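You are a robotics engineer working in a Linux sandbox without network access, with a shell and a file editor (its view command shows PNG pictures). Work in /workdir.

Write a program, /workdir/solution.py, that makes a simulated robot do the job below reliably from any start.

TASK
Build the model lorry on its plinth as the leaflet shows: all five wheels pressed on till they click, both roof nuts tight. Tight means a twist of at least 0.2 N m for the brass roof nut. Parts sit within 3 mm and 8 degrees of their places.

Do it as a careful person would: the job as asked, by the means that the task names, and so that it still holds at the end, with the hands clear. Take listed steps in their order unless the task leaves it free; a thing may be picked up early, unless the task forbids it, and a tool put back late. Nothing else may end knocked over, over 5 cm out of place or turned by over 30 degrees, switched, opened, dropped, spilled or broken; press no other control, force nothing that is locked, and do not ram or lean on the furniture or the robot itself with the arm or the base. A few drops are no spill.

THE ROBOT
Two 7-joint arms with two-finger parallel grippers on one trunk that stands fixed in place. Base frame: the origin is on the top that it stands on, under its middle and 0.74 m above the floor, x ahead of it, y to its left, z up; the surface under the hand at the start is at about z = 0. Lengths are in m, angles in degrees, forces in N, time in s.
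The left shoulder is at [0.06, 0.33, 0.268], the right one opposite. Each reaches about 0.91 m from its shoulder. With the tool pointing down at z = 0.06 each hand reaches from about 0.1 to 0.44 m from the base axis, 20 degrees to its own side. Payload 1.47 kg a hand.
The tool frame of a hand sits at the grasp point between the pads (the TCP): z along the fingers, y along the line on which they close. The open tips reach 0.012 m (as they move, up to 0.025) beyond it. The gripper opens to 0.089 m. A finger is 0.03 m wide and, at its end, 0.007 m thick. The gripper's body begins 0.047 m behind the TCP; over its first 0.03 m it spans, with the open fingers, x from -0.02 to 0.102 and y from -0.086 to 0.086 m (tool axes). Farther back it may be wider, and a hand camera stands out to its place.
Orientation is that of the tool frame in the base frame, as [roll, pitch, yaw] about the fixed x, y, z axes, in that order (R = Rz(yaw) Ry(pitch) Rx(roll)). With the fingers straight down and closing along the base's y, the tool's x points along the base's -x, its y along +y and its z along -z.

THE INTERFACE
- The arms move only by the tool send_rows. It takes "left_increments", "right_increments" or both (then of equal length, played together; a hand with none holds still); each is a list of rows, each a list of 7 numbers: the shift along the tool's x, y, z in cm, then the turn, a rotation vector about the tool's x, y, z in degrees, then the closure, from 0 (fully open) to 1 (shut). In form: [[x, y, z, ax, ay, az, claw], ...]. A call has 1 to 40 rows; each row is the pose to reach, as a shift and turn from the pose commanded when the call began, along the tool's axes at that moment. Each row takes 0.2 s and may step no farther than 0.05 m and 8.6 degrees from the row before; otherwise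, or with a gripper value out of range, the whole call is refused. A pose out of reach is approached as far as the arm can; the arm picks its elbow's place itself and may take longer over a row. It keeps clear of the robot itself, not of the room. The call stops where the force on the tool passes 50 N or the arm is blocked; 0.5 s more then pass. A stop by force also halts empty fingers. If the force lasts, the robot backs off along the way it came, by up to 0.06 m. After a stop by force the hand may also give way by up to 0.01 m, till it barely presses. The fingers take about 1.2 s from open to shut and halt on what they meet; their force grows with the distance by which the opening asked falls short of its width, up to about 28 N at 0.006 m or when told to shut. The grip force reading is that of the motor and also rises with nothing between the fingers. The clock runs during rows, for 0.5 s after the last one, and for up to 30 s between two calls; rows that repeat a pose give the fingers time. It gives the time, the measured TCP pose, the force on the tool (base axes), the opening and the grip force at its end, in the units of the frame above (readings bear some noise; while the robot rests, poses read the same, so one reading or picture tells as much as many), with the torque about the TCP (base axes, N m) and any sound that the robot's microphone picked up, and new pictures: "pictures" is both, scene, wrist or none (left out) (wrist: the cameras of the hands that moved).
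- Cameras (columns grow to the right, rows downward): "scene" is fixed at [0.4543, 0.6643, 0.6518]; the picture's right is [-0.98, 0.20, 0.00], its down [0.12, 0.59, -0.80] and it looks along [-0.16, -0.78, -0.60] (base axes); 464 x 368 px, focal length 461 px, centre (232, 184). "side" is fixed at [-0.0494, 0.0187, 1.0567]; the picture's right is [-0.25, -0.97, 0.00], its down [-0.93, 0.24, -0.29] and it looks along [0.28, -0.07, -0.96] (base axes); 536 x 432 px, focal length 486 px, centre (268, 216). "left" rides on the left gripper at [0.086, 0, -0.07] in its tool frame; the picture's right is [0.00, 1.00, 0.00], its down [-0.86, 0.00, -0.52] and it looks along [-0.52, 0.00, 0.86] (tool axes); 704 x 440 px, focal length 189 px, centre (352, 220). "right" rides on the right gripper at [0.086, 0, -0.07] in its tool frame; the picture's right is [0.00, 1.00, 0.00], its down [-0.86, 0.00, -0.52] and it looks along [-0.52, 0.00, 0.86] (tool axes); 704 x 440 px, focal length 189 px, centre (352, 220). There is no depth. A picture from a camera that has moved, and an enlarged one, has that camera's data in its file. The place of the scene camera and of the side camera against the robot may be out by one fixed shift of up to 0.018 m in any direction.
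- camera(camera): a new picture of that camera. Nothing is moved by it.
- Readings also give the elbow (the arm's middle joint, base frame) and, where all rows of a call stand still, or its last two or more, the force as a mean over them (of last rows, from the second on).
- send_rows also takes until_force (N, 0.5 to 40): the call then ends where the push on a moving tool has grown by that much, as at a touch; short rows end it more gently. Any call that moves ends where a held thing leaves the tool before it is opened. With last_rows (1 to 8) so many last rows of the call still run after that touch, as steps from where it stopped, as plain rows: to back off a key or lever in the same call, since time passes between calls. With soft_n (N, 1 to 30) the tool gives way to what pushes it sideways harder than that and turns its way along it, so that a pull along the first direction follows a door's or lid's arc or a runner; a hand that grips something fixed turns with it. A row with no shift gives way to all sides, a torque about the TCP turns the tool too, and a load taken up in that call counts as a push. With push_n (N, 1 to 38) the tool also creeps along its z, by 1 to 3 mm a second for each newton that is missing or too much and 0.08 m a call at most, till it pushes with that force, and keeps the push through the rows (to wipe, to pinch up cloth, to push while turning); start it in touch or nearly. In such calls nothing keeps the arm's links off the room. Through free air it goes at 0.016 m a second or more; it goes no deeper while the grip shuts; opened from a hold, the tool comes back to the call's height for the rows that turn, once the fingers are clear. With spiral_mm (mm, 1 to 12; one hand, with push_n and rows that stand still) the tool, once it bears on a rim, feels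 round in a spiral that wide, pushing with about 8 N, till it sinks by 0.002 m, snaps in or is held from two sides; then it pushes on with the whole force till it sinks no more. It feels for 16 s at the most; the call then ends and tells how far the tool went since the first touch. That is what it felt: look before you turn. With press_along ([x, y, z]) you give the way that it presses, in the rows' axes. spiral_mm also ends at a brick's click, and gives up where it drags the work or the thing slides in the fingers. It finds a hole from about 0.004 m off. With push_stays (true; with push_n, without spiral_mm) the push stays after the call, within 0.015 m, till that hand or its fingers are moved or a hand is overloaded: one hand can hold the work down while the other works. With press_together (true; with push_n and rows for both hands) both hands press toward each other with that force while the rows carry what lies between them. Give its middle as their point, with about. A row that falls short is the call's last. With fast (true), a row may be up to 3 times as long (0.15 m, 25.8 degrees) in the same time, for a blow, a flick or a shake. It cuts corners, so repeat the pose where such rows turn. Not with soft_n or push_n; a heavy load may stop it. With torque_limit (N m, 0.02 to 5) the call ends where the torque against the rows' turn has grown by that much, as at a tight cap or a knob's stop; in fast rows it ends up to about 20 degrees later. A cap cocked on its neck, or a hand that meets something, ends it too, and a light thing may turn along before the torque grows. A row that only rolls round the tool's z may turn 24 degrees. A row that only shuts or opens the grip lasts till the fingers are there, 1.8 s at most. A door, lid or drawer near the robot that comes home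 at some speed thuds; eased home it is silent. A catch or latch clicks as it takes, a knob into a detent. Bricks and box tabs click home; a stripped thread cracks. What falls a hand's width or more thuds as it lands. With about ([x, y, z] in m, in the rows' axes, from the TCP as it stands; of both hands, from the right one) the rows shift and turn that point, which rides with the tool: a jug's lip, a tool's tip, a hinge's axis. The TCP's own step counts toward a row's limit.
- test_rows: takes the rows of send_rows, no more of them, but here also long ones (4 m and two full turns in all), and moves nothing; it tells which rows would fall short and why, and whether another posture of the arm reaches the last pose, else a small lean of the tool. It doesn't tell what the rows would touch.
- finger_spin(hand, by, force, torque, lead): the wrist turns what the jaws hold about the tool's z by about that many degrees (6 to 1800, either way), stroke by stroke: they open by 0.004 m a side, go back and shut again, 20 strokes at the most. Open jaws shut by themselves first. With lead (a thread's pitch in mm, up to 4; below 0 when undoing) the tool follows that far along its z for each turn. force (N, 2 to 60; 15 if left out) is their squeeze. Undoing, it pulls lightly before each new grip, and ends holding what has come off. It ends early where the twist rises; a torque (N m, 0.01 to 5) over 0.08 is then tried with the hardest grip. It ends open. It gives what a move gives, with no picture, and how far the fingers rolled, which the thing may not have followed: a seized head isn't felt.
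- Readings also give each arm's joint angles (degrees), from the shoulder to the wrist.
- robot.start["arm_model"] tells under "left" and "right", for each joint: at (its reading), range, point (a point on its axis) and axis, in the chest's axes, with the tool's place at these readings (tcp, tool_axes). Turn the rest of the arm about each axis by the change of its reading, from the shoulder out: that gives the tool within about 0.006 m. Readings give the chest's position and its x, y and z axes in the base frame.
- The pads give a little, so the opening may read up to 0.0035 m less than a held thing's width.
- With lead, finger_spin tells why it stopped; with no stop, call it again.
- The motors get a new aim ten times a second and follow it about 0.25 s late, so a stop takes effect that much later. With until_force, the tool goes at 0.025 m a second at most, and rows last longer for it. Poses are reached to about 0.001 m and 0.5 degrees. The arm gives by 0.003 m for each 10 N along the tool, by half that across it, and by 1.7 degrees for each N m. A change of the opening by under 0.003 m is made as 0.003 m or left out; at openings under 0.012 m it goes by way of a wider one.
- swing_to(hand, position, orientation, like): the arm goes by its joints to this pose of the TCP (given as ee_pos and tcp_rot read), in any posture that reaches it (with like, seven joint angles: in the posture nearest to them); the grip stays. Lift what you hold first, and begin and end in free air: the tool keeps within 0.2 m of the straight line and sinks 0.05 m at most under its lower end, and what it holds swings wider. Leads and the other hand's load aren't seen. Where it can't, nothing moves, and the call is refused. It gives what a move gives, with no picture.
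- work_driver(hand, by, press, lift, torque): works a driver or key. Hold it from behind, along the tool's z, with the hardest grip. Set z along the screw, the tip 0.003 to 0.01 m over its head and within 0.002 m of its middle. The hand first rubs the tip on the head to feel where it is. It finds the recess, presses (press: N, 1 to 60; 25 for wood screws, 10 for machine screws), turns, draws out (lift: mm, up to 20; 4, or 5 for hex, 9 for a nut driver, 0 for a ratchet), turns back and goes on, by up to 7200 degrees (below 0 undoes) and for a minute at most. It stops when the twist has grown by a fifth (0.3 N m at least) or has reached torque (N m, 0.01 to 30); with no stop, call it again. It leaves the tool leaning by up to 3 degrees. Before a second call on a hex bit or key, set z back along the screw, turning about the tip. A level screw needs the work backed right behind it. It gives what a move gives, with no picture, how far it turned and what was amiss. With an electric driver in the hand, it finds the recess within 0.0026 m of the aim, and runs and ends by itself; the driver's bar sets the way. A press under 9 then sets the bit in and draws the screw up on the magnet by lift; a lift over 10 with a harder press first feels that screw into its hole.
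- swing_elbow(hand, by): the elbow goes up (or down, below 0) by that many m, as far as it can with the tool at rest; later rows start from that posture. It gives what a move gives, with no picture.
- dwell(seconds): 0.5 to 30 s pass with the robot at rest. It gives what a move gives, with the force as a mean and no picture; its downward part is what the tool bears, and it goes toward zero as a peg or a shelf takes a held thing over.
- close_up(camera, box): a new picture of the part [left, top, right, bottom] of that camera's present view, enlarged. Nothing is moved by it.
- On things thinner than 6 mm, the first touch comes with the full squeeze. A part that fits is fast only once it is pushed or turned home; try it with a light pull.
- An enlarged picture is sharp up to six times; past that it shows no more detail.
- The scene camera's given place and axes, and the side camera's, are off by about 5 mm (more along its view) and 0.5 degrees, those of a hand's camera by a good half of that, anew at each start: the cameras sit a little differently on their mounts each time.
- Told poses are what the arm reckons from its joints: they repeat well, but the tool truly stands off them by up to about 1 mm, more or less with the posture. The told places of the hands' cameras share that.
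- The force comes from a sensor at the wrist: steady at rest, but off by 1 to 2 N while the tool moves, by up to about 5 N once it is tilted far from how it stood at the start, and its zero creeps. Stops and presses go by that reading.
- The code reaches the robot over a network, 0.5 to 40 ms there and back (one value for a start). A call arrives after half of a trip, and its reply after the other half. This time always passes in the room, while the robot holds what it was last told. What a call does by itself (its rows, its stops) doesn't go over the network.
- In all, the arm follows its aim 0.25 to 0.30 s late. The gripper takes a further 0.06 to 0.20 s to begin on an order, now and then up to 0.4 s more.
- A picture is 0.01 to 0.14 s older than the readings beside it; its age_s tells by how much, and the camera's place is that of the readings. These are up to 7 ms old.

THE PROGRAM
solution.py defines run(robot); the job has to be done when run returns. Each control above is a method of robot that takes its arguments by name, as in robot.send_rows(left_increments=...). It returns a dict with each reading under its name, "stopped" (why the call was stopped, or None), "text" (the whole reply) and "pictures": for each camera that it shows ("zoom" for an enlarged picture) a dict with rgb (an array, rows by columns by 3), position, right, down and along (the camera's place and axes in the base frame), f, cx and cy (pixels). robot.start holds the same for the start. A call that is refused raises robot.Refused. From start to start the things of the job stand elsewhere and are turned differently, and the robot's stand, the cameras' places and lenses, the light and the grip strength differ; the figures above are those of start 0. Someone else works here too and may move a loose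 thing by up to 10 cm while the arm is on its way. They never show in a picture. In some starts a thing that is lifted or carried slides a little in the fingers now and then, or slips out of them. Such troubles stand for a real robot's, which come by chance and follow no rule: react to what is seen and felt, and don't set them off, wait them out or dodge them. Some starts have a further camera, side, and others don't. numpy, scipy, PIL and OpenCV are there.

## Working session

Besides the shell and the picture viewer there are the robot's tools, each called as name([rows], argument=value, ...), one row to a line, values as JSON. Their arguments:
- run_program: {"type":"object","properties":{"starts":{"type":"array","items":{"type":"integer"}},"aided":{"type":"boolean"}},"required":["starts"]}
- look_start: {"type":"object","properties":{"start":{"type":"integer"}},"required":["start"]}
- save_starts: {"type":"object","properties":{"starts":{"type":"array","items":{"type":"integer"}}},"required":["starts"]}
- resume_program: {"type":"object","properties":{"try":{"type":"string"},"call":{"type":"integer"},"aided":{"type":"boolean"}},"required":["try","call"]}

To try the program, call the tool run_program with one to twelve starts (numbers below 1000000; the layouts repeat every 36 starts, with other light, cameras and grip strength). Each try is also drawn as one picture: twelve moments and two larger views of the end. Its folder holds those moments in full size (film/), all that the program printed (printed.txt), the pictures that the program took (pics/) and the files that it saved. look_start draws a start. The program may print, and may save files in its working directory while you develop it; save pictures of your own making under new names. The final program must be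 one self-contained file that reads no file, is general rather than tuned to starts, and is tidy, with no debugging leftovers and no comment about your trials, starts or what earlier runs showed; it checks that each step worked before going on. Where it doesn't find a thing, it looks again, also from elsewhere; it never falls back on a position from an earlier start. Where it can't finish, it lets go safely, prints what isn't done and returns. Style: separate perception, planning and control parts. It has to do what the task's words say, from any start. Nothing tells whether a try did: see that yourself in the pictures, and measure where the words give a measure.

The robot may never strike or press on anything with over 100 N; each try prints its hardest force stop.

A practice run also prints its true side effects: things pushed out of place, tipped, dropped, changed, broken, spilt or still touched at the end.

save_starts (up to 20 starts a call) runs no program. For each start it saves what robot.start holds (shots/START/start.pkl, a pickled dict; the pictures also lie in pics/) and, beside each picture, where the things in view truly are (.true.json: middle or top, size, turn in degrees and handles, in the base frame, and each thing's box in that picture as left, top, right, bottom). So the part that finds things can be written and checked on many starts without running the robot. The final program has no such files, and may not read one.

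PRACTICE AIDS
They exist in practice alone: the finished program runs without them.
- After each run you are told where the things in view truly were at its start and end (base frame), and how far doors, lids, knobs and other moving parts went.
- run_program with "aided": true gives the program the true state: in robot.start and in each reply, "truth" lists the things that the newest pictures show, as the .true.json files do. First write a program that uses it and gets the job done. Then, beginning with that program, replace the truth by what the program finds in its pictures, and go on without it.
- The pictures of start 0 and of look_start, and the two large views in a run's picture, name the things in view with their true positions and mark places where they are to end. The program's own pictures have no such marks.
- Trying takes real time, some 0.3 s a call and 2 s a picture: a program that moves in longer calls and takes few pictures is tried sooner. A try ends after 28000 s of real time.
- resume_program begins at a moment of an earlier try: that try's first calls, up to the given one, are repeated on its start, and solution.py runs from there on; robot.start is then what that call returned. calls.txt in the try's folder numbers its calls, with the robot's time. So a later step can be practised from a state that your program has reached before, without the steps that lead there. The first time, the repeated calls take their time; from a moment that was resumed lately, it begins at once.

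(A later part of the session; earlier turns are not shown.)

```bash
cd /workdir && cat src/d2_reach.py src/d3_planner.py
```

```text
def skyline(points, cell=1.5 * MM):
    """The highest of the points over each spot."""
    points = points[np.argsort(-points[:, 2])]
    return points[np.unique(np.floor(points[:, :2] / cell) @ [1e4, 1], return_index=True)[1]]


def crowding(tool, opening, points):
    """The cost of bringing the hand straight down among some points: none with room to spare, infinite with none."""
    hand, back = draw_hand(round(opening, 4), with_camera=True), inverse(tool)
    corners = carry(tool, hand.corners).reshape(-1, 8, 3)
    lowest = corners[..., 2].min()
    if lowest < 1.3 * MM:
        return np.inf
    low, high = corners.min(1).T[..., None] - 4 * MM, corners.max(1).T[..., None] + 4 * MM
    x, y, z = np.ascontiguousarray(points.T)
    near = ((z > low[2]) & (x > low[0]) & (x < high[0]) & (y > low[1]) & (y < high[1])).any(0)
    local, below = carry(back, points[near]), carry(back, tool[:3, 3] - 100 * Z)
    for skin, cost in ((3 * MM, 0.0), (1.3 * MM, 0.18)):
        if not len(local) or not len(local := local[hand.hides(local, below, -skin)]):
            return cost + 0.1 * (lowest < 2.4 * MM)
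    return np.inf


@dataclass(eq=False)
class Stand:
    """An arm's way to a tool pose: from a gate at travel level to a hover, and straight down from there.

    above is the posture at the gate; sweep is how far the hand can roll on, once it is there.
    """
    arm: "Arm"
    tool: np.ndarray
    hover: np.ndarray
    gate: np.ndarray
    above: np.ndarray
    cost: float
    sweep: float = 0.0


def cheapest(options):
    return min(filter(None, options), key=lambda option: option.cost, default=None)


def with_sweeps(stands):
    """Of one arm's stands all round an upright axis, those from which the hand can roll on for long."""
    kept = []
    for stand in stands:
        alike = [other.above[6] for other in stands if np.abs(other.above - stand.above)[:6].max() < 3 * DEG]
        for ahead in sorted(np.subtract(alike, stand.above[6])):
            if 0 < ahead - stand.sweep < 20 * DEG:
                stand.sweep = ahead
        if stand.sweep > 130 * DEG:
            stand.cost += 0.5 * max(290 * DEG - stand.sweep, 0)
            kept.append(stand)
    return kept


class Reach:
    """Finds postures that keep an arm clear of the room and of the rest of the robot."""

    JOINT_ROOM = 4 * DEG
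    CLEARANCE = 4 * MM
    RETREATS = (0.0, 0.06, 0.12)

    def __init__(self, bench, arms):
        self.bench = bench
        self.arms = arms
        self.shunned = []
        self.barred = []
        self.slack = 0.0

    def other(self, arm):
        return next(each for each in self.arms if each is not arm)

    def modes(self):
        """Each arm with each way of turning its wrist, and what it costs to take to that."""
        return sorted(((0.15 * rank + 0.6 * abs(wrist), arm, wrist) for rank, arm in enumerate(self.arms)
                       for wrist in Chain.STYLES), key=lambda mode: mode[0])

    def clearance(self, arm, postures, other_posture=Chain.PARKED):
        """How far the arm keeps, in each posture, from the room and from the rest of the robot."""
        other = self.other(arm).chain
        centres, radii, inboard = arm.chain.balls(postures)
        other_centres, other_radii, _ = other.balls(other_posture[None])
        body = np.vstack([POLE_BALLS, other.column, np.c_[other_centres[0], other_radii]])
        gaps = self.bench.room.clearance(centres) - radii
        for balls, first in ((body, 0), (arm.chain.column, inboard)):
            apart = np.linalg.norm(centres[:, first:, None] - balls[:, :3], axis=-1) - balls[:, 3]
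            gaps[:, first:] = np.minimum(gaps[:, first:], apart.min(-1) - radii[first:])
        return gaps.min(1)

    def _strain(self, arm, paths, style):
        """For each path of tool poses, the posture at its end and how near to its limits the arm comes on it."""
        postures, room = arm.chain.solve(np.reshape(paths, (-1, 4, 4)), style)
        clearance = self.clearance(arm, postures).reshape(len(paths), -1).min(1)
        postures, room = postures.reshape(len(paths), -1, 7), room.reshape(len(paths), -1).min(1)
        sound = (room > self.JOINT_ROOM) & (clearance > self.CLEARANCE - self.slack) & (np.ptp(postures[..., 6], axis=1) < 2)
        strain = 0.7 * (1 - np.clip(room / (20 * DEG), 0, 1)) + 1 - np.minimum(clearance / 0.04, 1)
        return postures[:, -1], np.where(sound, strain, np.inf)

    def _approach(self, tool, retreat):
        """The poses from a hover up to a gate that lies so far back from the nearest of the robot's feet."""
        away = min(((tool[:3, 3] - foot) * [1, 1, 0] for foot in FEET), key=np.linalg.norm)
        lift = HOVER
        if retreat and tool[2, 3] < 0.05:
            lift = min(self.bench.surface(tool[:3, 3], within=0.08)[:, 2].max(initial=0) + 8 * MM, HOVER)
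        hover = raised(tool, min(tool[2, 3] + lift, TRAVEL_LEVEL))
        gate = shifted(raised(tool, TRAVEL_LEVEL), retreat * unit(away))
        return hover, (hover + gate) / 2, gate

    def _passes(self, midway):
        return crowding(shifted(midway, -0.04 * Z), 0.06, self.bench.surface(midway[:3, 3])) < np.inf

    def stands(self, arm, wrist, tools):
        """For each of some tool poses the arm's best stand, or None."""
        found = [None] * len(tools)
        in_range = [index for index, tool in enumerate(tools) if np.linalg.norm(tool[:3, 3] - arm.chain.foot) < 0.92]
        for rank, style in enumerate(Chain.STYLES[wrist]):
            wanted = [index for index in in_range if not found[index] or found[index].cost > 0.7]
            low = dict(zip(wanted, self._strain(arm, [tools[index] for index in wanted], style)[1])) if wanted else {}
            for retreat in self.RETREATS:
                paths = {index: self._approach(tools[index], retreat) for index in low if low[index] < np.inf}
                if not paths:
                    break
                for index, above, strain in zip(paths, *self._strain(arm, list(paths.values()), style)):
                    sound = strain < np.inf and Chain.wrist(above) == wrist and not self._is_barred(arm, above)
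                    if sound and (not retreat or self._passes(paths[index][1])):
                        cost = max(strain, low.pop(index)) + 0.2 * bool(rank) + 2 * retreat
                        stand = Stand(arm, tools[index], *paths[index][::2], above, cost)
                        found[index] = cheapest([found[index], stand])
        for stand in filter(None, found):
            stand.cost += self._misgiving(stand) + 0.02 * abs(stand.above[6] - arm.posture[6])
        return found

    def _is_barred(self, arm, above):
        """Whether the arm has found no way to a gate, or down from it, in much the same posture."""
        return any(bad.arm is arm and np.abs(bad.above - above).max() < 15 * DEG for bad in self.barred)

    def _misgiving(self, stand):
        """What speaks against a stand because others have led nowhere with the arm, or with the hand, held much alike."""
        def arm_alike(bad, joints):
            return bad.arm is stand.arm and np.abs(bad.above - stand.above)[:joints].max() < 25 * DEG

        def hand_alike(bad):
            return np.abs((bad.tool * stand.tool).sum(0)[1:3]).min() > 0.9 and gap(bad.tool, stand.tool)[0] < 0.03

        return (sum(0.7 * arm_alike(bad, 7) + 0.4 * hand_alike(bad) for bad in self.shunned)
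                + sum(0.6 * arm_alike(bad, 6) for bad in self.barred))

    def best_stand(self, tools, opening, points, turning=False, modes=None):
        """The best stand of either arm at any of some tool poses, with the hand coming down among some points."""
        fitting = [(tool, cost) for tool in tools if (cost := crowding(tool, opening, points)) < np.inf]
        best = None
        for surcharge, arm, wrist in modes or self.modes():
            if not best or surcharge < best.cost:
                stands = self.stands(arm, wrist, [tool for tool, _ in fitting])
                for stand, (_, cost) in zip(stands, fitting):
                    if stand:
                        stand.cost += cost + surcharge
                stands = list(filter(None, stands))
                best = cheapest([best, *(with_sweeps(stands) if turning else stands)])
        return best

    def lookouts(self, spot):
        """Stands from which a hand's camera has a spot of the table and its surroundings in view."""
        for arm in self._watchers(spot):
            x, y, _ = spot - arm.chain.foot
            bearing = np.arctan2(y, x)
            above = arm.chain.foot + np.clip(np.hypot(x, y), 0.24, 0.55) * turn(Z, bearing) @ X
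            yaws = bearing + (-1 if arm.posture[6] > 0 else 1) * np.array([90, 0, -90]) * DEG
            yield from self._aloft(arm, [pose(above, hand_down(yaw)) for yaw in yaws])

    def vantages(self, spots, outward):
        """Stands with a hand's camera right above one of some spots, looking back against a direction."""
        yaws = np.arctan2(outward[1], outward[0]) + np.array([0, 70, -70]) * DEG
        for spot, arm in itertools.product(spots, self._watchers(spots[0])):
            yield from self._aloft(arm, [pose(spot, hand_down(yaw)) @ pose(-CAMERA[:3, 3]) for yaw in yaws])

    def _watchers(self, spot):
        return sorted(self.arms, key=lambda arm: 0.3 * bool(arm.held) + abs(np.linalg.norm(spot - arm.chain.foot) - 0.35))

    def _aloft(self, arm, tools):
        return filter(None, self.stands(arm, arm.wrist, [raised(tool, LOOKOUT_LEVEL) for tool in tools]))


class Router:
    """Finds ways through free air from an arm's present posture to a goal."""

    # What a route has to keep from all round it and from the table: as a rule, and where there is no other way.
    MARGINS = ((0.02, 0.17), (0.011, 0.17), (0.005, 0.15))

    def __init__(self, reach, arm, goal):
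        self.reach, self.arm, self.chain = reach, arm, arm.chain
        self.ends = np.array([arm.posture, goal])
        self.at_ends = self._figures(self.ends)

    def routes(self):
        """Lists of postures to swing to in turn: the short and usual ones first, the tight ones last."""
        for margins, ways in itertools.product(self.MARGINS, (self._usual, self._detours)):
            chains = [np.array([self.ends[0], *vias, self.ends[1]]) for vias in ways(margins)]
            for chain in sorted(chains, key=lambda chain: (np.abs(np.diff(chain, axis=0)).max(1) + 0.3).sum())[:300]:
                if self._passable(chain, margins):
                    yield [leg for first, last in zip(chain, chain[1:]) for leg in self._legs(first, last)]

    def _usual(self, _margins):
        """Ways by lifting the hand, or by drawing it in, at either end."""
        def ways_out(posture):
            tool, tucked = self.chain.forward(posture[None])[0][0], self.chain.tucked(posture)
            style = posture / DEG, Chain.STYLES[Chain.wrist(posture)][0][1]
            lifted, room = self.chain.solve([raised(tool, LOOKOUT_LEVEL)], style)
            ways = [[], [tucked], [np.r_[tucked[:6], 0]]]
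            return ways + ([[lifted[0]], [lifted[0], tucked]] if room[0] > 0 else [])

        return [out + back[::-1] for out, back in itertools.product(*map(ways_out, self.ends))]

    def _detours(self, margins):
        """Ways by one or two postures drawn at random, with a load kept about as upright as it is at the ends."""
        random, anchors = np.random.default_rng(0), [*self.ends, *map(self.chain.tucked, self.ends)]
        vias = random.dirichlet([0.4] * 4, 3000) @ anchors + random.normal(0, 22 * DEG, (3000, 7))
        vias = np.clip(vias, self.chain.limits[0] + 6 * DEG, self.chain.limits[1] - 6 * DEG)
        if self.arm.held:
            rising = self.chain.forward(np.vstack([self.ends, vias]))[0][:, 2, 2]
            vias = vias[rising[2:] < max(*rising[:2], -0.87)]
        vias = vias[self._free(vias, margins)][:200]
        out, back = ([via for via in vias if self._passable([end, via], margins)][:60] for end in self.ends)
        return [[first] if (first == last).all() else [first, last] for first in out for last in back]

    def _figures(self, postures):
        """How far the arm keeps from all round it, and from the table."""
        centres, radii, _ = self.chain.balls(postures)
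        return self.reach.clearance(self.arm, postures, self.reach.other(self.arm).posture), (centres[..., 2] - radii).min(1)

    def _free(self, postures, margins):
        """Which postures keep the margins. Near an end that does not keep them, less will do."""
        clearance, lowest = self._figures(postures)
        apart = np.abs(postures[:, None] - self.ends).max(2)
        needed = (self.at_ends[0] - 2 * MM + 10 * MM * apart / (40 * DEG)).min(1)
        return (clearance > np.minimum(needed, margins[0])) & (lowest > min(margins[1], self.at_ends[1].min() - 5 * MM))

    def _passable(self, chain, margins):
        return self._free(np.vstack([np.linspace(first, last, 4 + int(np.abs(last - first).max() / (4 * DEG)))
                                     for first, last in zip(chain, chain[1:])]), margins).all()

    def _legs(self, first, last):
        """A move by the joints, cut into pieces in which the tool keeps near to a straight line."""
        places = self.chain.forward(np.linspace(first, last, 9))[0][:, :3, 3]
        if np.linalg.norm(places - np.linspace(places[0], places[-1], 9), axis=1).max() < 0.12:
            return [last]
        return self._legs(first, (first + last) / 2) + self._legs((first + last) / 2, last)


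TAKING_PLAY = 5 * MM
LEAVING_PLAY = 3.5 * MM
SQUEEZE_LEEWAY = 6 * MM
NUT_WIDTH = 24.2 * MM
NUT_OPENING = 35 * MM


def opened(width, play):
    """The opening that leaves so much play on each side of a width; the gripper has no small ones."""
    return min(max(width + 2 * play, 13 * MM), FULL_OPENING)


def footprint(points):
    return cv2.convexHull(points[:, :2].astype(np.float32))


@lru_cache(maxsize=None)
def holds_cleanly(kind, grasp):
    """Whether nothing but the pads touches the part."""
    return draw_hand(grasp.width + MM).distance(carry(inverse(grasp.tool), kind.shape.surface)) > -0.1 * MM


class Berth:
    """A part as it lies, or as it is to be set down in a place, and the ways in which a hand can attend to it there."""

    def __init__(self, reach, part, place=None):
        self.reach, self.part, self.place = reach, part, place
        self.threaded = bool(place and place.threaded)
        where = reach.bench.where(place, 0 if self.threaded else place.short * MM) if place else part.pose
        self.poses = where @ part.kind.twins
        self.others = reach.bench.surface(carry(where, part.kind.shape.middle), part.family)
        if place and not place.way[2]:
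            outside = reach.bench.where(place, (place.entry + 7) * MM)
            self.others = np.vstack([self.others, self.others + where[:3, 3] - outside[:3, 3]])
        moved = inverse(part.pose) if part.load else None
        self.all = skyline(np.vstack([self.others, carry(where, part.kind.shape.surface)] + [
< truncated lines 289-373 >
...t(itertools.islice(ranked, next(sizes))):
            unreached = {grasp.family for cost, grasp in chunk if limit == np.inf}
            for surcharge, arm, wrist in self.reach.modes():
                here = first.stands(arm, wrist, [grasp for cost, grasp in chunk if cost + surcharge < limit])
                unreached -= {grasp.family for grasp in here}
                for grasp, stand in second.stands(arm, wrist, list(here)).items():
                    cost = surcharge + grasp.flaw + here[grasp].cost + stand.cost
                    if cost < limit:
                        best, limit = Move(first.part, grasp, here[grasp], second.place, cost), cost - 0.05
            first.out_of_reach |= unreached
        return best

    def next_move(self, parts, place):
        """The move that brings one of some parts to a place, or else to where it can be taken up better."""
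        pairs = [(Berth(self.reach, part), Berth(self.reach, part, place)) for part in parts]
        upright = [(start, goal) for start, goal in pairs if start.uprightness > 0.9]
        best = None
        for start, goal in upright:
            if not best or best.cost > 0.9:
                best = self.transfer(start, goal, best.cost if best else np.inf) or best
        for start, goal in upright:
            if not best or best.cost > 3:
                best = cheapest([best, self.relay(start, goal)])
        for start, goal in pairs:
            if (start, goal) not in upright:
                best = best or self.righting(start) or self.transfer(start, goal) or self.shuffling(start)
        return best

    def relay(self, start, goal):
        """A move to a stop from which the goal can be gained."""
        part, moves = start.part, []
        for move, between in self._stopovers(start, [*self.slots(part), *self.stops(part, part.kind.rests[:1])]):
            if onward := self.transfer(goal, between):
                moves.append(replace(move, cost=move.cost + 1 + onward.cost))
            if len(moves) == 3:
                break
        return cheapest(moves)

    def righting(self, start):
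        """A move that leaves a fallen part in a slot, or nearer to upright.

        Where the hand cannot turn so far, or the table is in its way, the part is left to tip or fall the last bit.
        """
        part, kind = start.part, start.part.kind
        better = [rest for rest in kind.rests if kind.uprightness(rest) > start.uprightness + 0.3]
        tips = kind.tips if better else []
        for stops in (self.slots(part), *(self.stops(part, [rest]) for rest in better),
                      self.stops(part, tips, fall=1), self.stops(part, tips + better, fall=11)):
            if best := cheapest(move for move, _ in itertools.islice(self._stopovers(start, stops), 4)):
                return best
        return None

    def shuffling(self, start):
        """A move that lays a fallen part elsewhere and turned otherwise, so that it can be righted."""
        stopovers = self._stopovers(start, self.stops(start.part, start.part.kind.rests))
        return next((move for move, between in itertools.islice(stopovers, 24) if self.righting(between)), None)

    def _stopovers(self, start, stops):
        """The moves from a berth to those of some stops that can be reached, each with the berth that it leads to."""
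        for stop in stops:
            between = Berth(self.reach, start.part, stop)
            if move := self.transfer(start, between):
                yield move, between

    def slots(self, part):
        """The empty slots in the racks that a part fits."""
        return (slot for slot in SLOTS if slot.kind is part.kind and self.bench.bearer(slot) in self.bench.placed
                and not self.bench.occupant(slot))

    def stops(self, part, rests, reserved=(), fall=0):
        """Places on open spots of the table where a part can be put down for a while, or let fall (mm)."""
        kind, spots = part.kind, self.open_spots(part, reserved)
        for rest in rests:
            yaws = np.arange(0, 360 / (kind.turns if abs(rest[2, 2]) > 0.9 else 1), 45) * DEG
            for spot, yaw in itertools.product(spots, yaws):
                where = pose(spot, turn(Z, yaw)) @ shifted(rest, -carry(rest, kind.shape.middle) * [1, 1, 0])
                yield Place(kind, None, where[:3, 3] / MM, 3 + fall, where[:3, :3], short=fall)

    def open_spots(self, part, reserved, count=4):
        """A few spots, well apart and off any reserved ground, with room for a part and easy for both arms to reach."""
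        radius = part.kind.shape.radius
        spots = self.bench.room.open_spots(radius + 0.02)
        taken = [*reserved, *(footprint(thing.corners) for thing in self.bench.standing if thing is not part)]
        room = -np.array([max(cv2.pointPolygonTest(each, spot[:2], True) for each in taken) for spot in spots]) - radius
        from_feet = np.linalg.norm(spots[:, None] - FEET, axis=-1)
        costs = (from_feet[:, 1:].max(1) - 6 * np.minimum(room, 0.07) - 3 * np.minimum(from_feet.min(1), 0.26))
        chosen = []
        for index in np.argsort(costs):
            if room[index] > 0.025 and all(np.linalg.norm(spots[index] - spot) > 0.09 for spot in chosen):
                chosen.append(spots[index])
        return chosen[:count]

    def putting(self, arm, place):
        """The stand at which an arm can set down in a place what it holds."""
        return Berth(self.reach, arm.held, place).stands(arm, arm.wrist, [arm.grasp]).get(arm.grasp)

    def stowing(self, arm):
        """Places where an arm can be rid of what it holds: a slot, a steady rest, or at worst just as it is held."""
        part = arm.held
        for stops in (self.slots(part), self.stops(part, [*part.kind.rests, part.kind.resting(part.pose[:3, :3])])):
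            yield from itertools.islice((stop for stop in stops if self.putting(arm, stop)), 1)

    def squeezing(self, step):
        """A stand a little outside that with one fingertip on a wheel's hub and the other behind the deck's pins."""
        side, chassis = step.way[1], self.bench.chassis
        tilt = turn(X, -side * 21 * DEG)
        hub = np.array([step.spot[0], side * 49, AXLE_LEVEL - 5.5]) * MM
        middle = hub + tilt @ [0, -side * 0.0285, tip_reach(0.056)] + SQUEEZE_LEEWAY * step.way
        tools = [chassis.pose @ pose(middle, tilt @ hand_down(yaw)) for yaw in (0, np.pi)]
        return self.reach.best_stand(tools, FULL_OPENING, self.bench.surface(tools[0][:3, 3], chassis.family))

    def _all_round(self, step, height):
        spot = self.bench.where(step, height)[:3, 3]
        return [pose(spot, hand_down(yaw)) for yaw in np.arange(0, 360, 15) * DEG]

    def pressing(self, step):
        """A stand with the shut fingertips a little above the steering wheel."""
        tools = self._all_round(step, 12.5 * MM + tip_reach(0))
        return self.reach.best_stand(tools, 0, self.bench.surface(tools[0][:3, 3]))

    def screwing(self, step):
        """A stand with the fingers round a nut, well off the roof."""
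        tools = self._all_round(step, 6 * MM + tip_reach(NUT_WIDTH))
        return self.reach.best_stand(tools, NUT_OPENING, np.zeros((0, 3)), turning=True)


class Arranger:
    """Plans the moves that make room for the arms: the chassis or a rack is shifted, or a part is put aside."""

    def __init__(self, bench, reach, planner):
        self.bench = bench
        self.reach = reach
        self.planner = planner

    def better_site(self, steps):
        """The next move toward having the chassis, shifted as little as will do, where the arms can see to some steps.

        None if it stands well as it is, or if no such site is near.
        """
        chassis, steps = self.bench.chassis, list(steps)
        if self._workable(steps):
            return None
        span = np.arange(-7, 8) * 0.02
        for site, swept, blockers in self._sites(chassis, itertools.product(span, span, np.arange(-4, 5) * 15 * DEG)):
            away = dict.fromkeys(blockers)
            with self.bench.supposing({chassis: site, **away}):
                workable = self._workable(steps)
            with self.bench.supposing(away):
                slide = workable and self._sliding(chassis, site)
            if slide and (move := self._removal(blockers, swept) if blockers else slide):
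                return move
        return None

    def _workable(self, steps):
        """Whether all of some steps are in easy reach. One that is not is put first, to be asked first next time."""
        hard = next((step for step in steps if not self._in_easy_reach(step)), None)
        steps.sort(key=lambda step: step is not hard)
        return hard is None

    def _in_easy_reach(self, step):
        on_bed = next(each for each in LEAFLET if each.kind is BED).pose() if step.bearer is BED else np.eye(4)
        where = on_bed @ step.pose()
        direct = Place(step.kind, CHASSIS, where[:3, 3] / MM, step.entry, where[:3, :3], step.way, step.short)
        if step.kind is WHEEL and not ((stand := self.planner.squeezing(step)) and stand.cost < 1.6):
            return False
        berth = Berth(self.reach, Thing(step.kind), direct)
        ranked = list(itertools.islice(shortlist(berth), 6))
        grasps = [grasp for cost, grasp in ranked if cost < min(ranked[0][0] + 0.12, 1.0)]
        return any(stand.cost < 1.5 for _, arm, wrist in self.reach.modes() if not wrist
                   for stand in berth.stands(arm, wrist, grasps).values())

    def effort(self, part):
        """The least cost at which a hand can take a part where it lies."""
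        berth = Berth(self.reach, part)
        grasps = [grasp for _, grasp in itertools.islice(shortlist(berth), 30)]
        return min((surcharge + grasp.flaw + stand.cost for surcharge, arm, wrist in self.reach.modes()
                    for grasp, stand in berth.stands(arm, wrist, grasps).items()), default=np.inf)

    def towing(self, rack):
        """A move that draws a rack a little aside, if that makes it much easier to take what it holds."""
        def hardest(site):
            with self.bench.supposing({rack: site}):
                return max(map(self.effort, rack.load), default=0)

        shifts = [(*(0.038 * turn(Z, bearing) @ X)[:2], yaw) for bearing in np.arange(8) * 45 * DEG
                  for yaw in (0, 20 * DEG, -20 * DEG)]
        limit = min(hardest(rack.pose) - 0.8, 9)
        sites = [(hardest(site), site) for site, _, blockers in self._sites(rack, shifts) if limit > 1 and not blockers]
        moves = (self._sliding(rack, site) for cost, site in sorted(sites, key=lambda each: each[0]) if cost < limit)
        return next(filter(None, moves), None)

    def clearing(self, part):
        """A move that takes away a neighbour which keeps the hands from a part."""
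        near = sorted((thing for thing in self.bench.standing if thing is not part and thing.kind not in BASES),
                      key=lambda thing: np.linalg.norm(thing.middle - part.middle))[:4]
        for count in range(1, 5) if self.effort(part) == np.inf else ():
            for group in itertools.combinations(near, count):
                with self.bench.supposing(dict.fromkeys(group)):
                    helps = self.effort(part) < np.inf
                if helps and (move := self._removal(group, footprint(cuboid(part.middle, 0.1)))):
                    return move
        return None

    def tidying(self, parts, step):
        """A move that takes one of some loose parts off the lorry or from beside it: to a step's place, or else away."""
        chassis = self.bench.chassis
        ground = footprint(np.vstack([chassis.corners + offset for offset in cuboid(0, 15 * MM)]))
        strays = [part for part in parts if part.root is chassis or part.last_seen is not None and not part.bearer
                  and cv2.intersectConvexConvex(ground, footprint(part.corners))[0] > 0]
        fitting = [part for part in strays if part.kind is step.kind]
        return self.planner.next_move(fitting, step) or self._removal(strays, ground)

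    def _removal(self, parts, reserved):
        """A move that puts one of some parts on an open spot, off some reserved ground: upright, or else as it lies."""
        for part in parts:
            start = Berth(self.reach, part)
            for rest in (part.kind.rests[0], part.kind.resting(part.pose[:3, :3])):
                for stop in itertools.islice(self.planner.stops(part, [rest], [reserved]), 12):
                    if move := self.planner.transfer(start, Berth(self.reach, part, stop)):
                        return move
        return None

    def _sites(self, thing, shifts):
        """Of some shifts and turns of a thing, those that only loose parts hinder, the least troublesome first.

        For each: the site, the ground that is swept on the way there, and those parts.
        """
        home, sole = thing.pose, thing.kind.shape.surface[::7]
        sole = sole[sole[:, 2] < sole[:, 2].min() + MM]
        others = {other: footprint(other.corners) for other in self.bench.standing if other is not thing}

        def room(site):
            spots = carry(site, sole)
            return min(np.linalg.norm(spots[:, None] - FEET, axis=-1).min() - 0.063, spots[:, 0].min() - 0.05,
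                       self.bench.room.clearance(spots + 0.01 * Z).min())

        found = []
        for x, y, yaw in shifts:
            way = [pose(home[:3, 3] + [share * x, share * y, 0], turn(Z, share * yaw) @ home[:3, :3]) for share in (0, 0.5, 1)]
            swept = footprint(np.vstack([carry(site, thing.kind.shape.corners) + offset
                                         for site, margin in zip(way, (0, 5, 12)) for offset in cuboid(0, margin * MM)]))
            blockers = [other for other, ground in others.items() if cv2.intersectConvexConvex(swept, ground)[0] > 0]
            if all(other.kind not in BASES for other in blockers) and min(map(room, way[1:])) > min(room(home), 0.012):
                found.append((np.hypot(np.hypot(x, y), 0.1 * yaw) + 0.04 * len(blockers), way[-1], swept, blockers))
        return [each[1:] for each in sorted(found, key=lambda each: each[0])]

    def _sliding(self, thing, site):
        """A move of the chassis or a rack that the hand can make without leaving the table."""
        place = Place(thing.kind, None, site[:3, 3] / MM, 0, site[:3, :3])
        start, goal = Berth(self.reach, thing), Berth(self.reach, thing, place)
        for _, grasp in itertools.islice(shortlist(start, goal), 12):
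            for _, arm, wrist in self.reach.modes():
                here, there = (berth.stands(arm, wrist, [grasp]).get(grasp) for berth in (start, goal))
                if here and there and grasp.flaw < 0.5 and np.abs(here.above - there.above).max() < 100 * DEG:
                    return Move(thing, grasp, here, place, here.cost + there.cost)
        return None
```

```bash
cd /workdir && sed -n 36,128p src/d3_planner.py; cat src/d1_kinematics.py src/b2_robot.py
```

```text
            self.others = np.vstack([self.others, self.others + where[:3, 3] - outside[:3, 3]])
        moved = inverse(part.pose) if part.load else None
        self.all = skyline(np.vstack([self.others, carry(where, part.kind.shape.surface)] + [
            carry(where @ moved @ thing.pose, thing.kind.shape.surface) for thing in part.family[1:]]))
        self.others = skyline(self.others)
        self.uprightness = part.kind.uprightness(where)
        self.out_of_reach = set()
        self._crowding, self._stands = {}, {}

    def awkwardness(self, grasps):
        """For each grasp and each twin, the cost of how far the hand leans and of how low its camera looks from."""
        tools = np.array([grasp.tool for grasp in grasps])
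        rising = np.einsum("tj,njk->ntk", self.poses[:, 2, :3], tools[:, :3, :3])
        lean, camera = np.arccos(np.clip(-rising[..., 2], -1, 1)), rising @ CAMERA[:3, 3]
        lowest = (rising @ HAND_CORNERS.T).min(-1) + tools[:, :, 3] @ self.poses[:, 2].T
        allowed = (lean < 62 * DEG) & (lowest > 0) & ((camera > -0.015) | bool(self.place and self.place.rough))
        if self.threaded:
            allowed &= (lean < 2 * DEG) & (np.abs(tools[:, :2, 3]).max(1, keepdims=True) < 0.1 * MM)
        if self.place and not self.place.way[2]:
            allowed &= np.abs(tools[:, 2:3, 1]) < 0.5
        return np.where(allowed, 0.15 * (lean / (15 * DEG)) ** 1.3 + 15 * np.maximum(0.066 - camera, 0), np.inf)

    def tools(self, grasp):
        """The tool poses at which the hand has room for a grasp, each with its cost, the least awkward first."""
        costs = self.awkwardness([grasp])[0]
        wide = opened(grasp.width, LEAVING_PLAY if self.place else TAKING_PLAY)
        for twin in np.argsort(costs)[:np.count_nonzero(costs < costs.min() + 0.5)]:
            tool = self.poses[twin] @ grasp.tool
            if (grasp, twin) not in self._crowding:
                cost = crowding(tool, wide, self.all)
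                self._crowding[grasp, twin] = cost if cost == np.inf else max(cost, crowding(tool, grasp.width, self.others))
            if self._crowding[grasp, twin] < np.inf:
                yield tool, costs[twin] + self._crowding[grasp, twin]

    def stands(self, arm, wrist, grasps):
        """The best stand for each of those grasps that have one."""
        known = self._stands.setdefault((arm, wrist), {})
        asked = [(grasp, tool, cost) for grasp in grasps if grasp not in known for tool, cost in self.tools(grasp)]
        found = {grasp: [] for grasp in grasps if grasp not in known}
        for (grasp, _, cost), stand in zip(asked, self.reach.stands(arm, wrist, [tool for _, tool, _ in asked])):
            if stand:
                stand.cost += cost
                found[grasp].append(stand)
        known.update({grasp: cheapest(with_sweeps(all_round) if self.threaded else all_round)
                      for grasp, all_round in found.items()})
        return {grasp: known[grasp] for grasp in grasps if known[grasp]}


def shortlist(*berths, bearable=np.isfinite):
    """The grasps for which the hand has room at all of some berths, with their costs: the best first, a few of a family."""
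    kind, listed = berths[0].part.kind, Counter()
    bounds = [grasp.flaw for grasp in kind.grasps] + sum(berth.awkwardness(kind.grasps).min(1) for berth in berths)
    queue = sorted((bounds[index], index, False) for index in np.flatnonzero(bounds < np.inf))
    while queue and bearable(queue[0][0]):
        cost, index, checked = heapq.heappop(queue)
        grasp = kind.grasps[index]
        if listed[grasp.family] == 2 or grasp.family in berths[0].out_of_reach:
            continue
        if checked:
            listed[grasp.family] += 1
            yield cost, grasp
        elif all(any(berth.tools(grasp)) for berth in berths) and holds_cleanly(kind, grasp):
            cost = grasp.flaw + sum(next(berth.tools(grasp))[1] for berth in berths)
            heapq.heappush(queue, (cost, index, True))


@dataclass(eq=False)
class Move:
    """One hand takes a part with a grasp, at a stand, and sets it down in a place."""
    part: Thing
    grasp: Grasp
    stand: Stand
    place: Place
    cost: float


class Planner:
    """Chooses which part is brought how, and where a hand has to stand to make it fast."""

    def __init__(self, bench, reach):
        self.bench = bench
        self.reach = reach

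    def transfer(self, first, second, limit=np.inf):
        """The best way for one hand from one berth to another. The first berth is the one asked first."""
        best, ranked = None, shortlist(first, second, bearable=lambda cost: cost < limit)
        sizes = itertools.chain([2], itertools.repeat(8))
        while chunk := list(itertools.islice(ranked, next(sizes))):
            unreached = {grasp.family for cost, grasp in chunk if limit == np.inf}
            for surcharge, arm, wrist in self.reach.modes():
                here = first.stands(arm, wrist, [grasp for cost, grasp in chunk if cost + surcharge < limit])
                unreached -= {grasp.family for grasp in here}
                for grasp, stand in second.stands(arm, wrist, list(here)).items():


# ======================================================================================
# Planning
# ======================================================================================

TRAVEL_LEVEL = 0.21
LOOKOUT_LEVEL = 0.34
HOVER = 0.055


class Chain:
    """An arm's chain of joints, for whole arrays of postures at once.

    The arms are mirror images. The rolling joints of one are counted the other way here, so that postures read alike.
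    """

    # Ways to hold the arm, by how the wrist is turned: each a typical posture and the joint that stays as it is there.
    # The elbow out to a side gets round obstacles and the wrist's stop; the wrist turned over gets nearer to the foot.
    STYLES = {0: tuple(((0, -10 - abs(swing) / 4, swing, 115, 0, 75, 0), 2) for swing in (0, 40, -40)),
              1: (((0, -10, 0, 135, 163, -50, 0), 4),), -1: (((0, -10, 0, 135, -163, -50, 0), 4),)}
    TUCKED = {0: (0, -28, 0, 122, 0, 86), 1: (62, -24, -44, 122, 163, -77), -1: (-62, -24, 44, 122, -163, -77)}
    PARKED = np.array([0, -30, 0, 80, 0, 60, 0]) * DEG
    STRETCHED_ELBOW = 30 * DEG

    def __init__(self, start, side):
        model = start["arm_model"][side]
        chest = np.array(start["chest position"])
        self.senses = np.where(np.arange(7) % 2, 1, np.sign(model["axis"][0][2]))
        self.zero = np.array(model["at"]) * DEG * self.senses
        self.limits = np.sort(np.array(model["range"]).T * DEG * self.senses, 0)
        self.limits[0, 3] = self.STRETCHED_ELBOW
        self.points = np.array(model["point"]) + chest
        self.axes = unit(np.array(model["axis"])) * self.senses[:, None]
        self.crosses = np.cross(np.eye(3), self.axes[:, None])
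        self.tool = pose(np.array(model["tcp"]) + chest, straighten(np.transpose(model["tool_axes"])))
        self.foot = self.points[0] * [1, 1, 0]
        self.column = np.array([(*self.foot[:2], level, radius) for level, radius in (
            (0, 0.066), (0.04, 0.06), (0.08, 0.06), (0.12, 0.062), (0.17, 0.085), (0.22, 0.103), (0.28, 0.11))])

    def forward(self, postures):
        """The tool's poses, and the points and axes of the joints."""
        rotations, shifts = np.tile(np.eye(3), (len(postures), 1, 1)), np.zeros((len(postures), 3))
        points, axes = [], []
        angles, crosses = (postures - self.zero).T[..., None, None], self.crosses[:, None]
        turns = np.eye(3) + np.sin(angles) * crosses + (1 - np.cos(angles)) * (crosses @ crosses)
        for point, axis, turned in zip(self.points, self.axes, turns):
            points.append(rotations @ point + shifts)
            axes.append(rotations @ axis)
            rotations = rotations @ turned
            shifts = points[-1] - rotations @ point
        frames = np.tile(np.eye(4), (len(postures), 1, 1))
        frames[:, :3, :3], frames[:, :3, 3] = rotations, shifts
        return frames @ self.tool, np.stack(points, 1), np.stack(axes, 1)

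    def solve(self, tools, style):
        """Postures in one style for tool poses, and how far each keeps from the joints' limits."""
        tools = np.asarray(tools)
        postures = np.tile(np.multiply(style[0], DEG), (len(tools), 1))
        seeds = self.forward(postures)[0]
        have, want = (where[:, :2, 3] - self.foot[:2] for where in (seeds, tools))
        postures[:, 0] = wrap(np.arctan2(want[:, 1], want[:, 0]) - np.arctan2(have[:, 1], have[:, 0]))
        seeds, _, axes = self.forward(postures)
        roll = Rotation.from_matrix(tools[:, :3, :3] @ seeds[:, :3, :3].transpose(0, 2, 1)).as_rotvec()
        postures[:, 6] = (roll * axes[:, 6]).sum(1)
        free = np.arange(7) != style[1]
        for _ in range(25):
            reached, points, axes = self.forward(postures)
            turns = Rotation.from_matrix(tools[:, :3, :3] @ reached[:, :3, :3].transpose(0, 2, 1)).as_rotvec()
            misses = np.c_[tools[:, :3, 3] - reached[:, :3, 3], turns]
            if np.abs(misses).max() < 1e-5:
                break
            slopes = np.concatenate([np.cross(axes, reached[:, None, :3, 3] - points), axes], 2)[:, free]
            steps = np.linalg.solve(slopes @ slopes.transpose(0, 2, 1) + 1e-5 * np.eye(6), slopes @ misses[..., None])
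            postures[:, free] += steps[..., 0] / np.maximum(1, np.abs(steps).max(1) / 0.35)
        postures[:, 6] = wrap(postures[:, 6])
        room = np.minimum(postures - self.limits[0], self.limits[1] - postures).min(1)
        return postures, np.where(np.abs(misses).max(1) < 1e-4, room, -np.inf)

    @staticmethod
    def wrist(posture):
        """Which way the wrist is turned over, if at all. That cannot change while the hand carries something."""
        return int(np.sign(posture[4])) if abs(posture[4]) > 130 * DEG else 0

    def tucked(self, posture):
        """The hand drawn in and up on its present bearing, with its roll kept."""
        x, y, _ = self.forward(posture[None])[0][0, :3, 3] - self.foot
        return np.r_[np.multiply(self.TUCKED[self.wrist(posture)], DEG), posture[6]] + np.arctan2(y, x) * np.eye(7)[0]

    def parked(self, posture, loaded):
        """Up and out of the way; with a load the hand stays the way up that it is."""
        return np.r_[np.multiply(self.TUCKED[self.wrist(posture)], DEG) if loaded else self.PARKED[:6],
                     np.clip(posture[6], -2.5, 2.5)]

    def balls(self, postures):
        """Balls that cover the moving arm: their centres for each posture, their radii, and how many lie inboard."""
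        tools, points, axes = self.forward(postures)
        upper = [points[:, 0] + share * (points[:, 2] - points[:, 0]) for share in (0.35, 0.7)]
        elbow = [points[:, 3] + aside * axes[:, 3] for aside in (-0.065, 0, 0.065)]
        fore = [points[:, 4] - back * axes[:, 4] for back in (0.28, 0.21, 0.14, 0.07, 0)]
        hand = HAND_BALLS[:, :3] @ tools[:, :3, :3].transpose(0, 2, 1) + tools[:, None, :3, 3]
        radii = np.r_[0.07, 0.06, 0.068, 0.08, 0.068, 0.055, 0.05, 0.045, 0.045, 0.05, HAND_BALLS[:, 3]]
        return np.concatenate([np.stack(upper + elbow + fore, 1), hand], 1), radii, 8


# ======================================================================================
# The robot's build
# ======================================================================================

FULL_OPENING = 88.7 * MM
PAD = 15 * MM
PAD_LENGTH = 38 * MM
FEET = np.array([(0, 0, 0), (0.06, 0.33, 0), (0.06, -0.33, 0)])
CAMERA = pose((0.086, 0, -0.07), turn(Y, -31.15 * DEG) @ turn(Z, 90 * DEG))

# The corners that come lowest where the hand leans: those of the camera and of the back of the gripper.
HAND_CORNERS = MM * np.array([(108, 0, -62), (108, 0, -100), (-55, 0, -78)])

# Balls (x, y, z, radius) that cover the hand, in its own frame, and the pole between the arms.
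HAND_BALLS = MM * np.array([
    (0, 0, 0, 30), (0, -38, -25, 22), (0, 38, -25, 22), (0, -58, -65, 22), (0, 58, -65, 22), (4, -22, -80, 38),
    (4, 22, -80, 38), (-35, 0, -100, 28), (0, 0, -125, 50), (0, 0, -180, 45), (0, 0, -240, 48), (88, 0, -80, 27)])
POLE_BALLS = MM * np.array([(0, 0, 0, 55), (0, 0, 55, 35), (-55, 0, 100, 45), (5, 0, 100, 45)]
                           + [(-0.235 * rise, 0, 100 + rise, 35) for rise in range(50, 900, 50)])


def tip_reach(opening):
    """How far the fingertips stand beyond the TCP: they swing on links."""
    return np.sqrt(0.055**2 - (opening / 2 - 0.0089) ** 2) - 0.030


@lru_cache(maxsize=None)
def draw_hand(opening, with_camera=False):
    half, tip = opening / 2 / MM, tip_reach(opening) / MM
    shape = Shape()
    for side in (-1, 1):
        shape.solid((-15, 15), (side * half, side * (half + 7)), (tip - 38, tip))
        shape.solid((-8, 8), (side * half, side * (half + 14)), (tip - 40, tip - 8))
        shape.solid((-13.5, 13.5), (side * half, side * (half + 19)), (tip - 52, tip - 38))
        shape.solid((-9, 9), (0, side * (54 + 0.72 * half)), (-90, tip - 62))
        shape.solid((-9, 9), (side * half, side * (half + 40)), (tip - 66, tip - 46))
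    shape.solid((-22, 30), (-52, 52), (-150, -47))
    shape.solid((-55, 38), (-38, 38), (-200, -78))
    if with_camera:
        shape.solid((68, 108), (-17, 17), (-100, -62))
    return shape


def draw_finger_edges(opening):
    """The edges of the fingers that the hand's own camera sees sharply."""
    half, tip = opening / 2 / MM, tip_reach(opening) / MM
    shape = Shape(0.5)
    for side in (-1, 1):
        shape.line((-10, side * half, tip - 1), (10, side * half, tip - 1))
        shape.line((-14.5, side * half, tip - 5), (-14.5, side * half, tip - 28))
        shape.line((16.15, side * (half + 6.83), tip - 2.5), (16.15, side * (half + 6.83), tip - 11))
        shape.line((16.15, side * (half + 3), tip - 2.45), (16.15, side * (half + 6), tip - 2.45))
        shape.line((7.95, side * (half + 13.92), tip - 12), (7.95, side * (half + 13.92), tip - 22))
    return shape
```

```bash
cd /workdir && awk '$1>=225' runs/037_start87/log.txt | cut -c1-190 | grep -v "measure chassis" | head -120
```

```text
225   squeezed 54.5 1 [-1.3 -0.1  2.2]
228     measure wheel s 0.67 m 0.000 c 0.43 [ 0.1 -0.3  0.5 -0.   0.3  0.2] err [-0.1 -0.3  0.2]
228   released out 0.1 aside 0.6 turn 0.3
228 STEP 4 clockwork unit clock 295.5 real 473
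228   plan clockwork unit [ 28. 208.  18.] to TABLE [ 375. -337.    0.] w 33.8 tip [-0.  0. 14.] total 5.40 left lean 30 [-97 -41   0 154  -4  97  -7] cost 2.39 ret 0.00 sweep 0
235     measure clockwork unit s 0.62 m 0.000 c 0.33 [ 0.3  0.4 -0.2 -0.2 -0.1 -0.1] err [ 0.5 -0.1 -1.5]
238     grip 34.0 (33.8) 27.5
239   put left lean 30 [-67  34   0  84  19  36 145] cost 1.57 ret 0.00 sweep 0
240    ! send_rows stopped in row 6 (left hand): the held thing left the tool; the commanded pose is now the measured one thud
240 SETBACK the clockwork unit slipped from the left hand
241    ! swing_to stopped (left hand): the held thing left the tool; the commanded pose is now the measured one None
248     measure clockwork unit s 0.13 m 0.765 c 0.21 [-0.  -0.3  0.2  0.2  0.1  2.5] 
249     measure clockwork unit s 0.03 m 1.000 c 0.02 [ 0.8 -0.5  0.   0.   0.   1.5] 
250   identify 0.63 clockwork unit [ 21. 195.  19.] [0.2 1.  0. ] |
250   plan clockwork unit [ 33. 182.  20.] to TABLE [ 375. -337.    0.] w 33.8 tip [ 0. 10. 18.] total 3.66 left lean 58 [-70 -11   0 142 -16 106 155] cost 1.66 ret 0.00 sweep 0
257     measure clockwork unit s 0.54 m 0.196 c 0.35 [-0.2  1.1 -1.8 -3.2  7.5 -0.8] 
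257 SETBACK the clockwork unit is not where it was
263     measure clockwork unit s 0.65 m 0.011 c 0.66 [-0.  -0.3 -0.3 -0.6 -0.6 -0. ] 
263   plan clockwork unit [ 33. 181.  20.] to TABLE [ 475. -350.    0.] w 33.8 tip [ 0.  2. 16.] total 4.02 left lean 28 [-84 -41   0 154  -9  93 -39] cost 1.97 ret 0.00 sweep 0
270     measure clockwork unit s 0.70 m 0.000 c 0.69 [-3.2 -1.9 -2.  -3.5  9.4 -0.3] 
273     grip 34.0 (33.8) 28.6
274   put left lean 60 [-59  66 -40  45  98  81 -99] cost 1.66 ret 0.00 sweep 0
280     measure clockwork unit s 0.55 m 0.000 c 0.79 [ 0.5  0.  -0.5 -0.1  0.3  0.1] err [-0.3 -0.7 11.1]
285     measure clockwork unit s 0.31 m 0.000 c 0.82 [ 2.   1.4  0.  -0.2 -0.3  0.4] err [ 1.5  0.8 -1.3]
285 SETBACK the clockwork unit is not where it was
291   identify 0.32 clockwork unit [ 476. -347.    0.] [0. 0. 1.] |
291   plan clockwork unit [ 476. -347.   18.] to chassis w 33.8 tip [0. 0. 8.] total 0.46 right lean 0 [ -2  -9   0 130   0  59  87] cost 0.36 ret 0.00 sweep 0
297     measure clockwork unit s 0.34 m 0.000 c 0.49 [-1.2  3.8  0.1 -0.4 -0.4  0.2] err [-1.7  6.1 -1.2]
300     grip 34.0 (33.8) 28.0
301   put right lean 0 [ 70  -5   0 125   0  59 -20] cost 0.04 ret 0.00 sweep 0
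307     measure clockwork unit s 0.54 m 0.000 c 0.44 [-0.1  3.9 -2.7 -6.8  0.2 -0.1] err [-0.4 -0.4 10.8]
310     measure clockwork unit s 0.59 m 0.000 c 0.73 [ 0.   1.   0.9  0.6 -0.   0. ] err [ 0.2 -0.8 10.6]
310     out 17.9 aside 1.0 turn 0.8 F [ 0.3  0.3 -0.5] 
312     out 11.9 aside 0.9 turn 0.3 F [0.7 0.3 0.7] touch
314     measure clockwork unit s 0.54 m 0.000 c 0.73 [ 0.  -0.1 -0.1 -0.1  0.1  0. ] err [ 0.4 -0.7 11.1]
314     out 14.5 aside 0.3 turn 0.3 F [ 0.6  0.3 -0.7] 
316     out 11.9 aside 0.6 turn 0.1 F [0.2 0.6 0.9] touch
318     measure clockwork unit s 0.47 m 0.000 c 0.76 [-0.1 -0.6 -0.5 -0.5  0.  -0.3] err [ 0.4 -1.  10.3]
318     out 14.6 aside 1.2 turn 0.6 F [ 0.5  0.9 -0.6] 
320     out 11.3 aside 0.6 turn 0.4 F [0.1 0.1 0.8] touch
322     measure clockwork unit s 0.56 m 0.000 c 0.74 [ 0.   0.7  0.5  0.7 -0.   0.2] err [ 0.2 -0.4 11.3]
322     out 14.6 aside 0.8 turn 0.4 F [ 0.3  0.4 -0.6] 
324     out 12.1 aside 0.8 turn 0.3 F [ 0.7  1.8 -1. ] touch
326     measure clockwork unit s 0.49 m 0.000 c 0.76 [ 0.  -0.9 -0.7 -0.7 -0.1 -0.2] err [-0.3 -1.  10.7]
326     out 14.8 aside 1.4 turn 0.7 F [ 0.3  1.3 -0.9] 
328     out 12.4 aside 0.7 turn 0.2 F [ 0.3  2.7 -1.5] touch
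330     measure clockwork unit s 0.53 m 0.000 c 0.74 [-0.   0.9  0.8  0.6 -0.   0.3] err [-0.1 -1.2 11. ]
330     out 17.2 aside 0.4 turn 0.6 F [-0.1  1.3 -0.8] 
332     out 11.4 aside 0.4 turn 0.2 F [0.4 0.1 0.8] touch
334     measure clockwork unit s 0.57 m 0.000 c 0.73 [-0.1  0.1  0.   0.1 -0.  -0.1] err [ 0.1 -0.8 10.5]
334     out 15.0 aside 0.5 turn 0.1 F [ 0.4  0.2 -0.6] 
336     out 12.6 aside 1.0 turn 0.2 F [ 0.   3.2 -1.3] touch
338     measure clockwork unit s 0.59 m 0.000 c 0.74 [0.  0.1 0.  0.  0.1 0.1] err [-0.8 -0.4 11.1]
338     out 15.3 aside 0.7 turn 0.1 F [ 0.3  1.2 -0.7] 
340     out 11.7 aside 1.6 turn 0.2 F [0.1 0.1 0.6] touch
342     measure clockwork unit s 0.55 m 0.000 c 0.74 [ 0.1 -0.  -0.  -0.  -0.1 -0. ] err [ 0.2 -0.6 10.8]
342     out 15.2 aside 1.1 turn 0.2 F [ 0.3  0.3 -0.6] 
344     out 12.1 aside 2.1 turn 0.5 F [0.3 0.3 0.5] touch
346     measure clockwork unit s 0.57 m 0.000 c 0.74 [-0.1 -0.  -0.  -0.1  0.1 -0.1] err [-0.4 -0.5 11.1]
346     out 15.3 aside 2.5 turn 0.6 F [ 0.4  0.6 -0.3] 
348     out 11.9 aside 1.5 turn 0.5 F [ 0.1  2.9 -0.1] touch
350 SETBACK the clockwork unit does not go in
350   put right lean 0 [ 70  -5   0 126   0  59 160] cost 0.63 ret 0.00 sweep 0
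355     measure clockwork unit s 0.56 m 0.000 c 0.66 [-0.1  1.  -0.6  0.6 -0.   0. ] err [-0.4  0.2 10.3]
358     measure clockwork unit s 0.54 m 0.000 c 0.73 [-0.  -0.2  0.2 -0.3 -0.   0.1] err [-0.2  1.9 10. ]
358     out 17.2 aside 0.5 turn 0.4 F [ 0.5  0.5 -0.8] 
360     out 11.2 aside 0.7 turn 0.3 F [0.3 0.1 0.5] touch
362     measure clockwork unit s 0.59 m 0.000 c 0.76 [ 0.1  1.1 -1.   0.3 -0.   0. ] err [0.2 2.4 9.5]
362     out 13.7 aside 1.4 turn 0.6 F [ 0.2  0.2 -0.6] 
364     out 10.2 aside 0.3 turn 0.4 F [0.6 0.3 0.7] touch
366     measure clockwork unit s 0.58 m 0.000 c 0.76 [-0.1 -0.9  0.9 -0.2  0.  -0.1] err [-0.1  1.8 10.6]
366     out 14.9 aside 1.8 turn 0.4 F [ 0.7  0.3 -0.7] 
368     out 11.3 aside 1.5 turn 0.2 F [0.5 0.5 0.2] touch
370     measure clockwork unit s 0.53 m 0.000 c 0.81 [ 0.  -0.  -0.  -0.1  0.  -0.2] err [-0.6  1.9 10.4]
370     out 14.7 aside 1.6 turn 0.4 F [ 0.3  0.3 -0.5] 
372     out 11.3 aside 1.6 turn 0.4 F [0.5 0.3 0.3] touch
374     measure clockwork unit s 0.57 m 0.000 c 0.78 [ 0.2  1.1 -1.   0.4 -0.1  0.3] err [0.5 3.3 9.6]
374     out 13.8 aside 1.9 turn 0.2 F [ 0.3  0.3 -0.7] 
376     out 10.3 aside 0.8 turn 0.3 F [0.3 0.1 0.6] touch
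378     measure clockwork unit s 0.56 m 0.000 c 0.75 [-0.2 -1.2  1.2 -0.4  0.  -0.1] err [-0.2  1.2 10.8]
378     out 15.0 aside 3.0 turn 0.4 F [ 0.5  0.6 -0.5] 
380     out 11.4 aside 1.4 turn 0.3 F [0.4 0.4 0.5] touch
382     measure clockwork unit s 0.53 m 0.000 c 0.63 [ 0.1  0.3 -0.3  0.2  0.  -0.1] err [-0.2  2.2 10.2]
382     out 14.5 aside 1.0 turn 0.4 F [ 0.2  0.3 -0.7] 
384     out 11.0 aside 2.4 turn 0.4 F [0.2 0.3 0.3] touch
386     measure clockwork unit s 0.56 m 0.000 c 0.78 [ 0.1 -0.1  0.1 -0.   0.   0.1] err [ 0.3  2.1 10.6]
386     out 14.8 aside 2.8 turn 0.6 F [ 0.4  0.4 -0.9] 
388     out 11.1 aside 2.4 turn 0.4 F [0.4 0.  0.5] touch
390     measure clockwork unit s 0.55 m 0.000 c 0.69 [-0.   0.2 -0.1  0.   0.  -0.1] err [-0.4  2.3 10.1]
390     out 14.5 aside 1.9 turn 0.4 F [ 0.2  0.  -0.7] 
392     out 11.1 aside 2.8 turn 0.1 F [0.3 0.2 0.5] touch
394     measure clockwork unit s 0.53 m 0.000 c 0.77 [ 0.   0.1 -0.1  0.1 -0.1 -0.1] err [-0.5  1.5 10.4]
394     out 14.8 aside 2.8 turn 0.2 F [ 0.4  0.2 -0.6] 
396     out 10.9 aside 2.1 turn 0.2 F [ 0.2 -0.1  0.8] touch
398 SETBACK the clockwork unit does not go in
398   put right lean 0 [ 70  -5   0 126   0  59 -20] cost 1.56 ret 0.00 sweep 0
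403     measure clockwork unit s 0.54 m 0.000 c 0.43 [-0.1  0.2  0.2  0.2 -0.1  0.1] err [-0.4 -0.7 10.5]
406     measure clockwork unit s 0.57 m 0.000 c 0.73 [ 0.1  1.   0.9  0.6 -0.1 -0. ] err [-0.4 -0.5 11.2]
406     out 18.2 aside 1.5 turn 0.7 F [ 0.2  0.2 -0.7] 
408     out 11.7 aside 0.9 turn 0.3 F [0.2 0.1 0.7] touch
410     measure clockwork unit s 0.52 m 0.000 c 0.76 [ 0.1 -0.1 -0.1 -0.2  0.1 -0. ] err [ 0.1 -0.7 11.2]
410     out 15.5 aside 0.2 turn 0.3 F [ 0.4  0.2 -0.6] 
412     out 12.0 aside 0.1 turn 0.4 F [0.2 0.7 0.9] touch
414     measure clockwork unit s 0.55 m 0.000 c 0.74 [-0.   0.  -0.   0.1 -0.1 -0.1] err [-0.4 -0.6 10.5]
414     out 14.8 aside 0.2 turn 0.6 F [ 0.1  1.5 -1.1] 
416     out 12.0 aside 1.1 turn 0.3 F [ 0.5  1.4 -0.9] touch
418     measure clockwork unit s 0.50 m 0.000 c 0.74 [-0.1 -0.9 -0.7 -0.6  0.2 -0.1] err [-0.3 -1.6 10.2]
418     out 14.5 aside 1.7 turn 0.9 F [ 0.3  0.4 -0.8] 
420     out 11.4 aside 1.1 turn 0.5 F [0.3 0.  0.6] touch
422     measure clockwork unit s 0.53 m 0.000 c 0.74 [-0.   0.8  0.7  0.4 -0.   0.2] err [-0.4 -0.7 11.2]
422     out 15.5 aside 0.9 turn 0.5 F [ 0.2  0.3 -0.5] 
424     out 12.3 aside 0.6 turn 0.3 F [ 0.   3.  -1.3] touch
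426     measure clockwork unit s 0.56 m 0.000 c 0.74 [ 0.1 -0.1 -0.1  0.1 -0.1  0. ] err [-0.2 -1.5 11.1]
426     out 15.3 aside 0.6 turn 0.4 F [ 0.2  0.8 -0.7] 
428     out 11.9 aside 0.8 turn 0.3 F [ 0.1 -0.2  1.2] touch
430     measure clockwork unit s 0.58 m 0.000 c 0.74 [ 0.1  0.1  0.1 -0.   0.1  0.1] err [-0.1 -1.2 11. ]
430     out 15.3 aside 0.5 turn 0.3 F [ 0.3  0.1 -0.6] 
432     out 12.1 aside 2.3 turn 0.2 F [ 0.   2.4 -0.9] touch
434     measure clockwork unit s 0.48 m 0.000 c 0.77 [-0.  -1.  -0.8 -0.7  0.  -0.2] err [ 0.4 -2.1 10.1]
434     out 15.2 aside 2.1 turn 0.8 F [ 0.   0.6 -0.6] 
```

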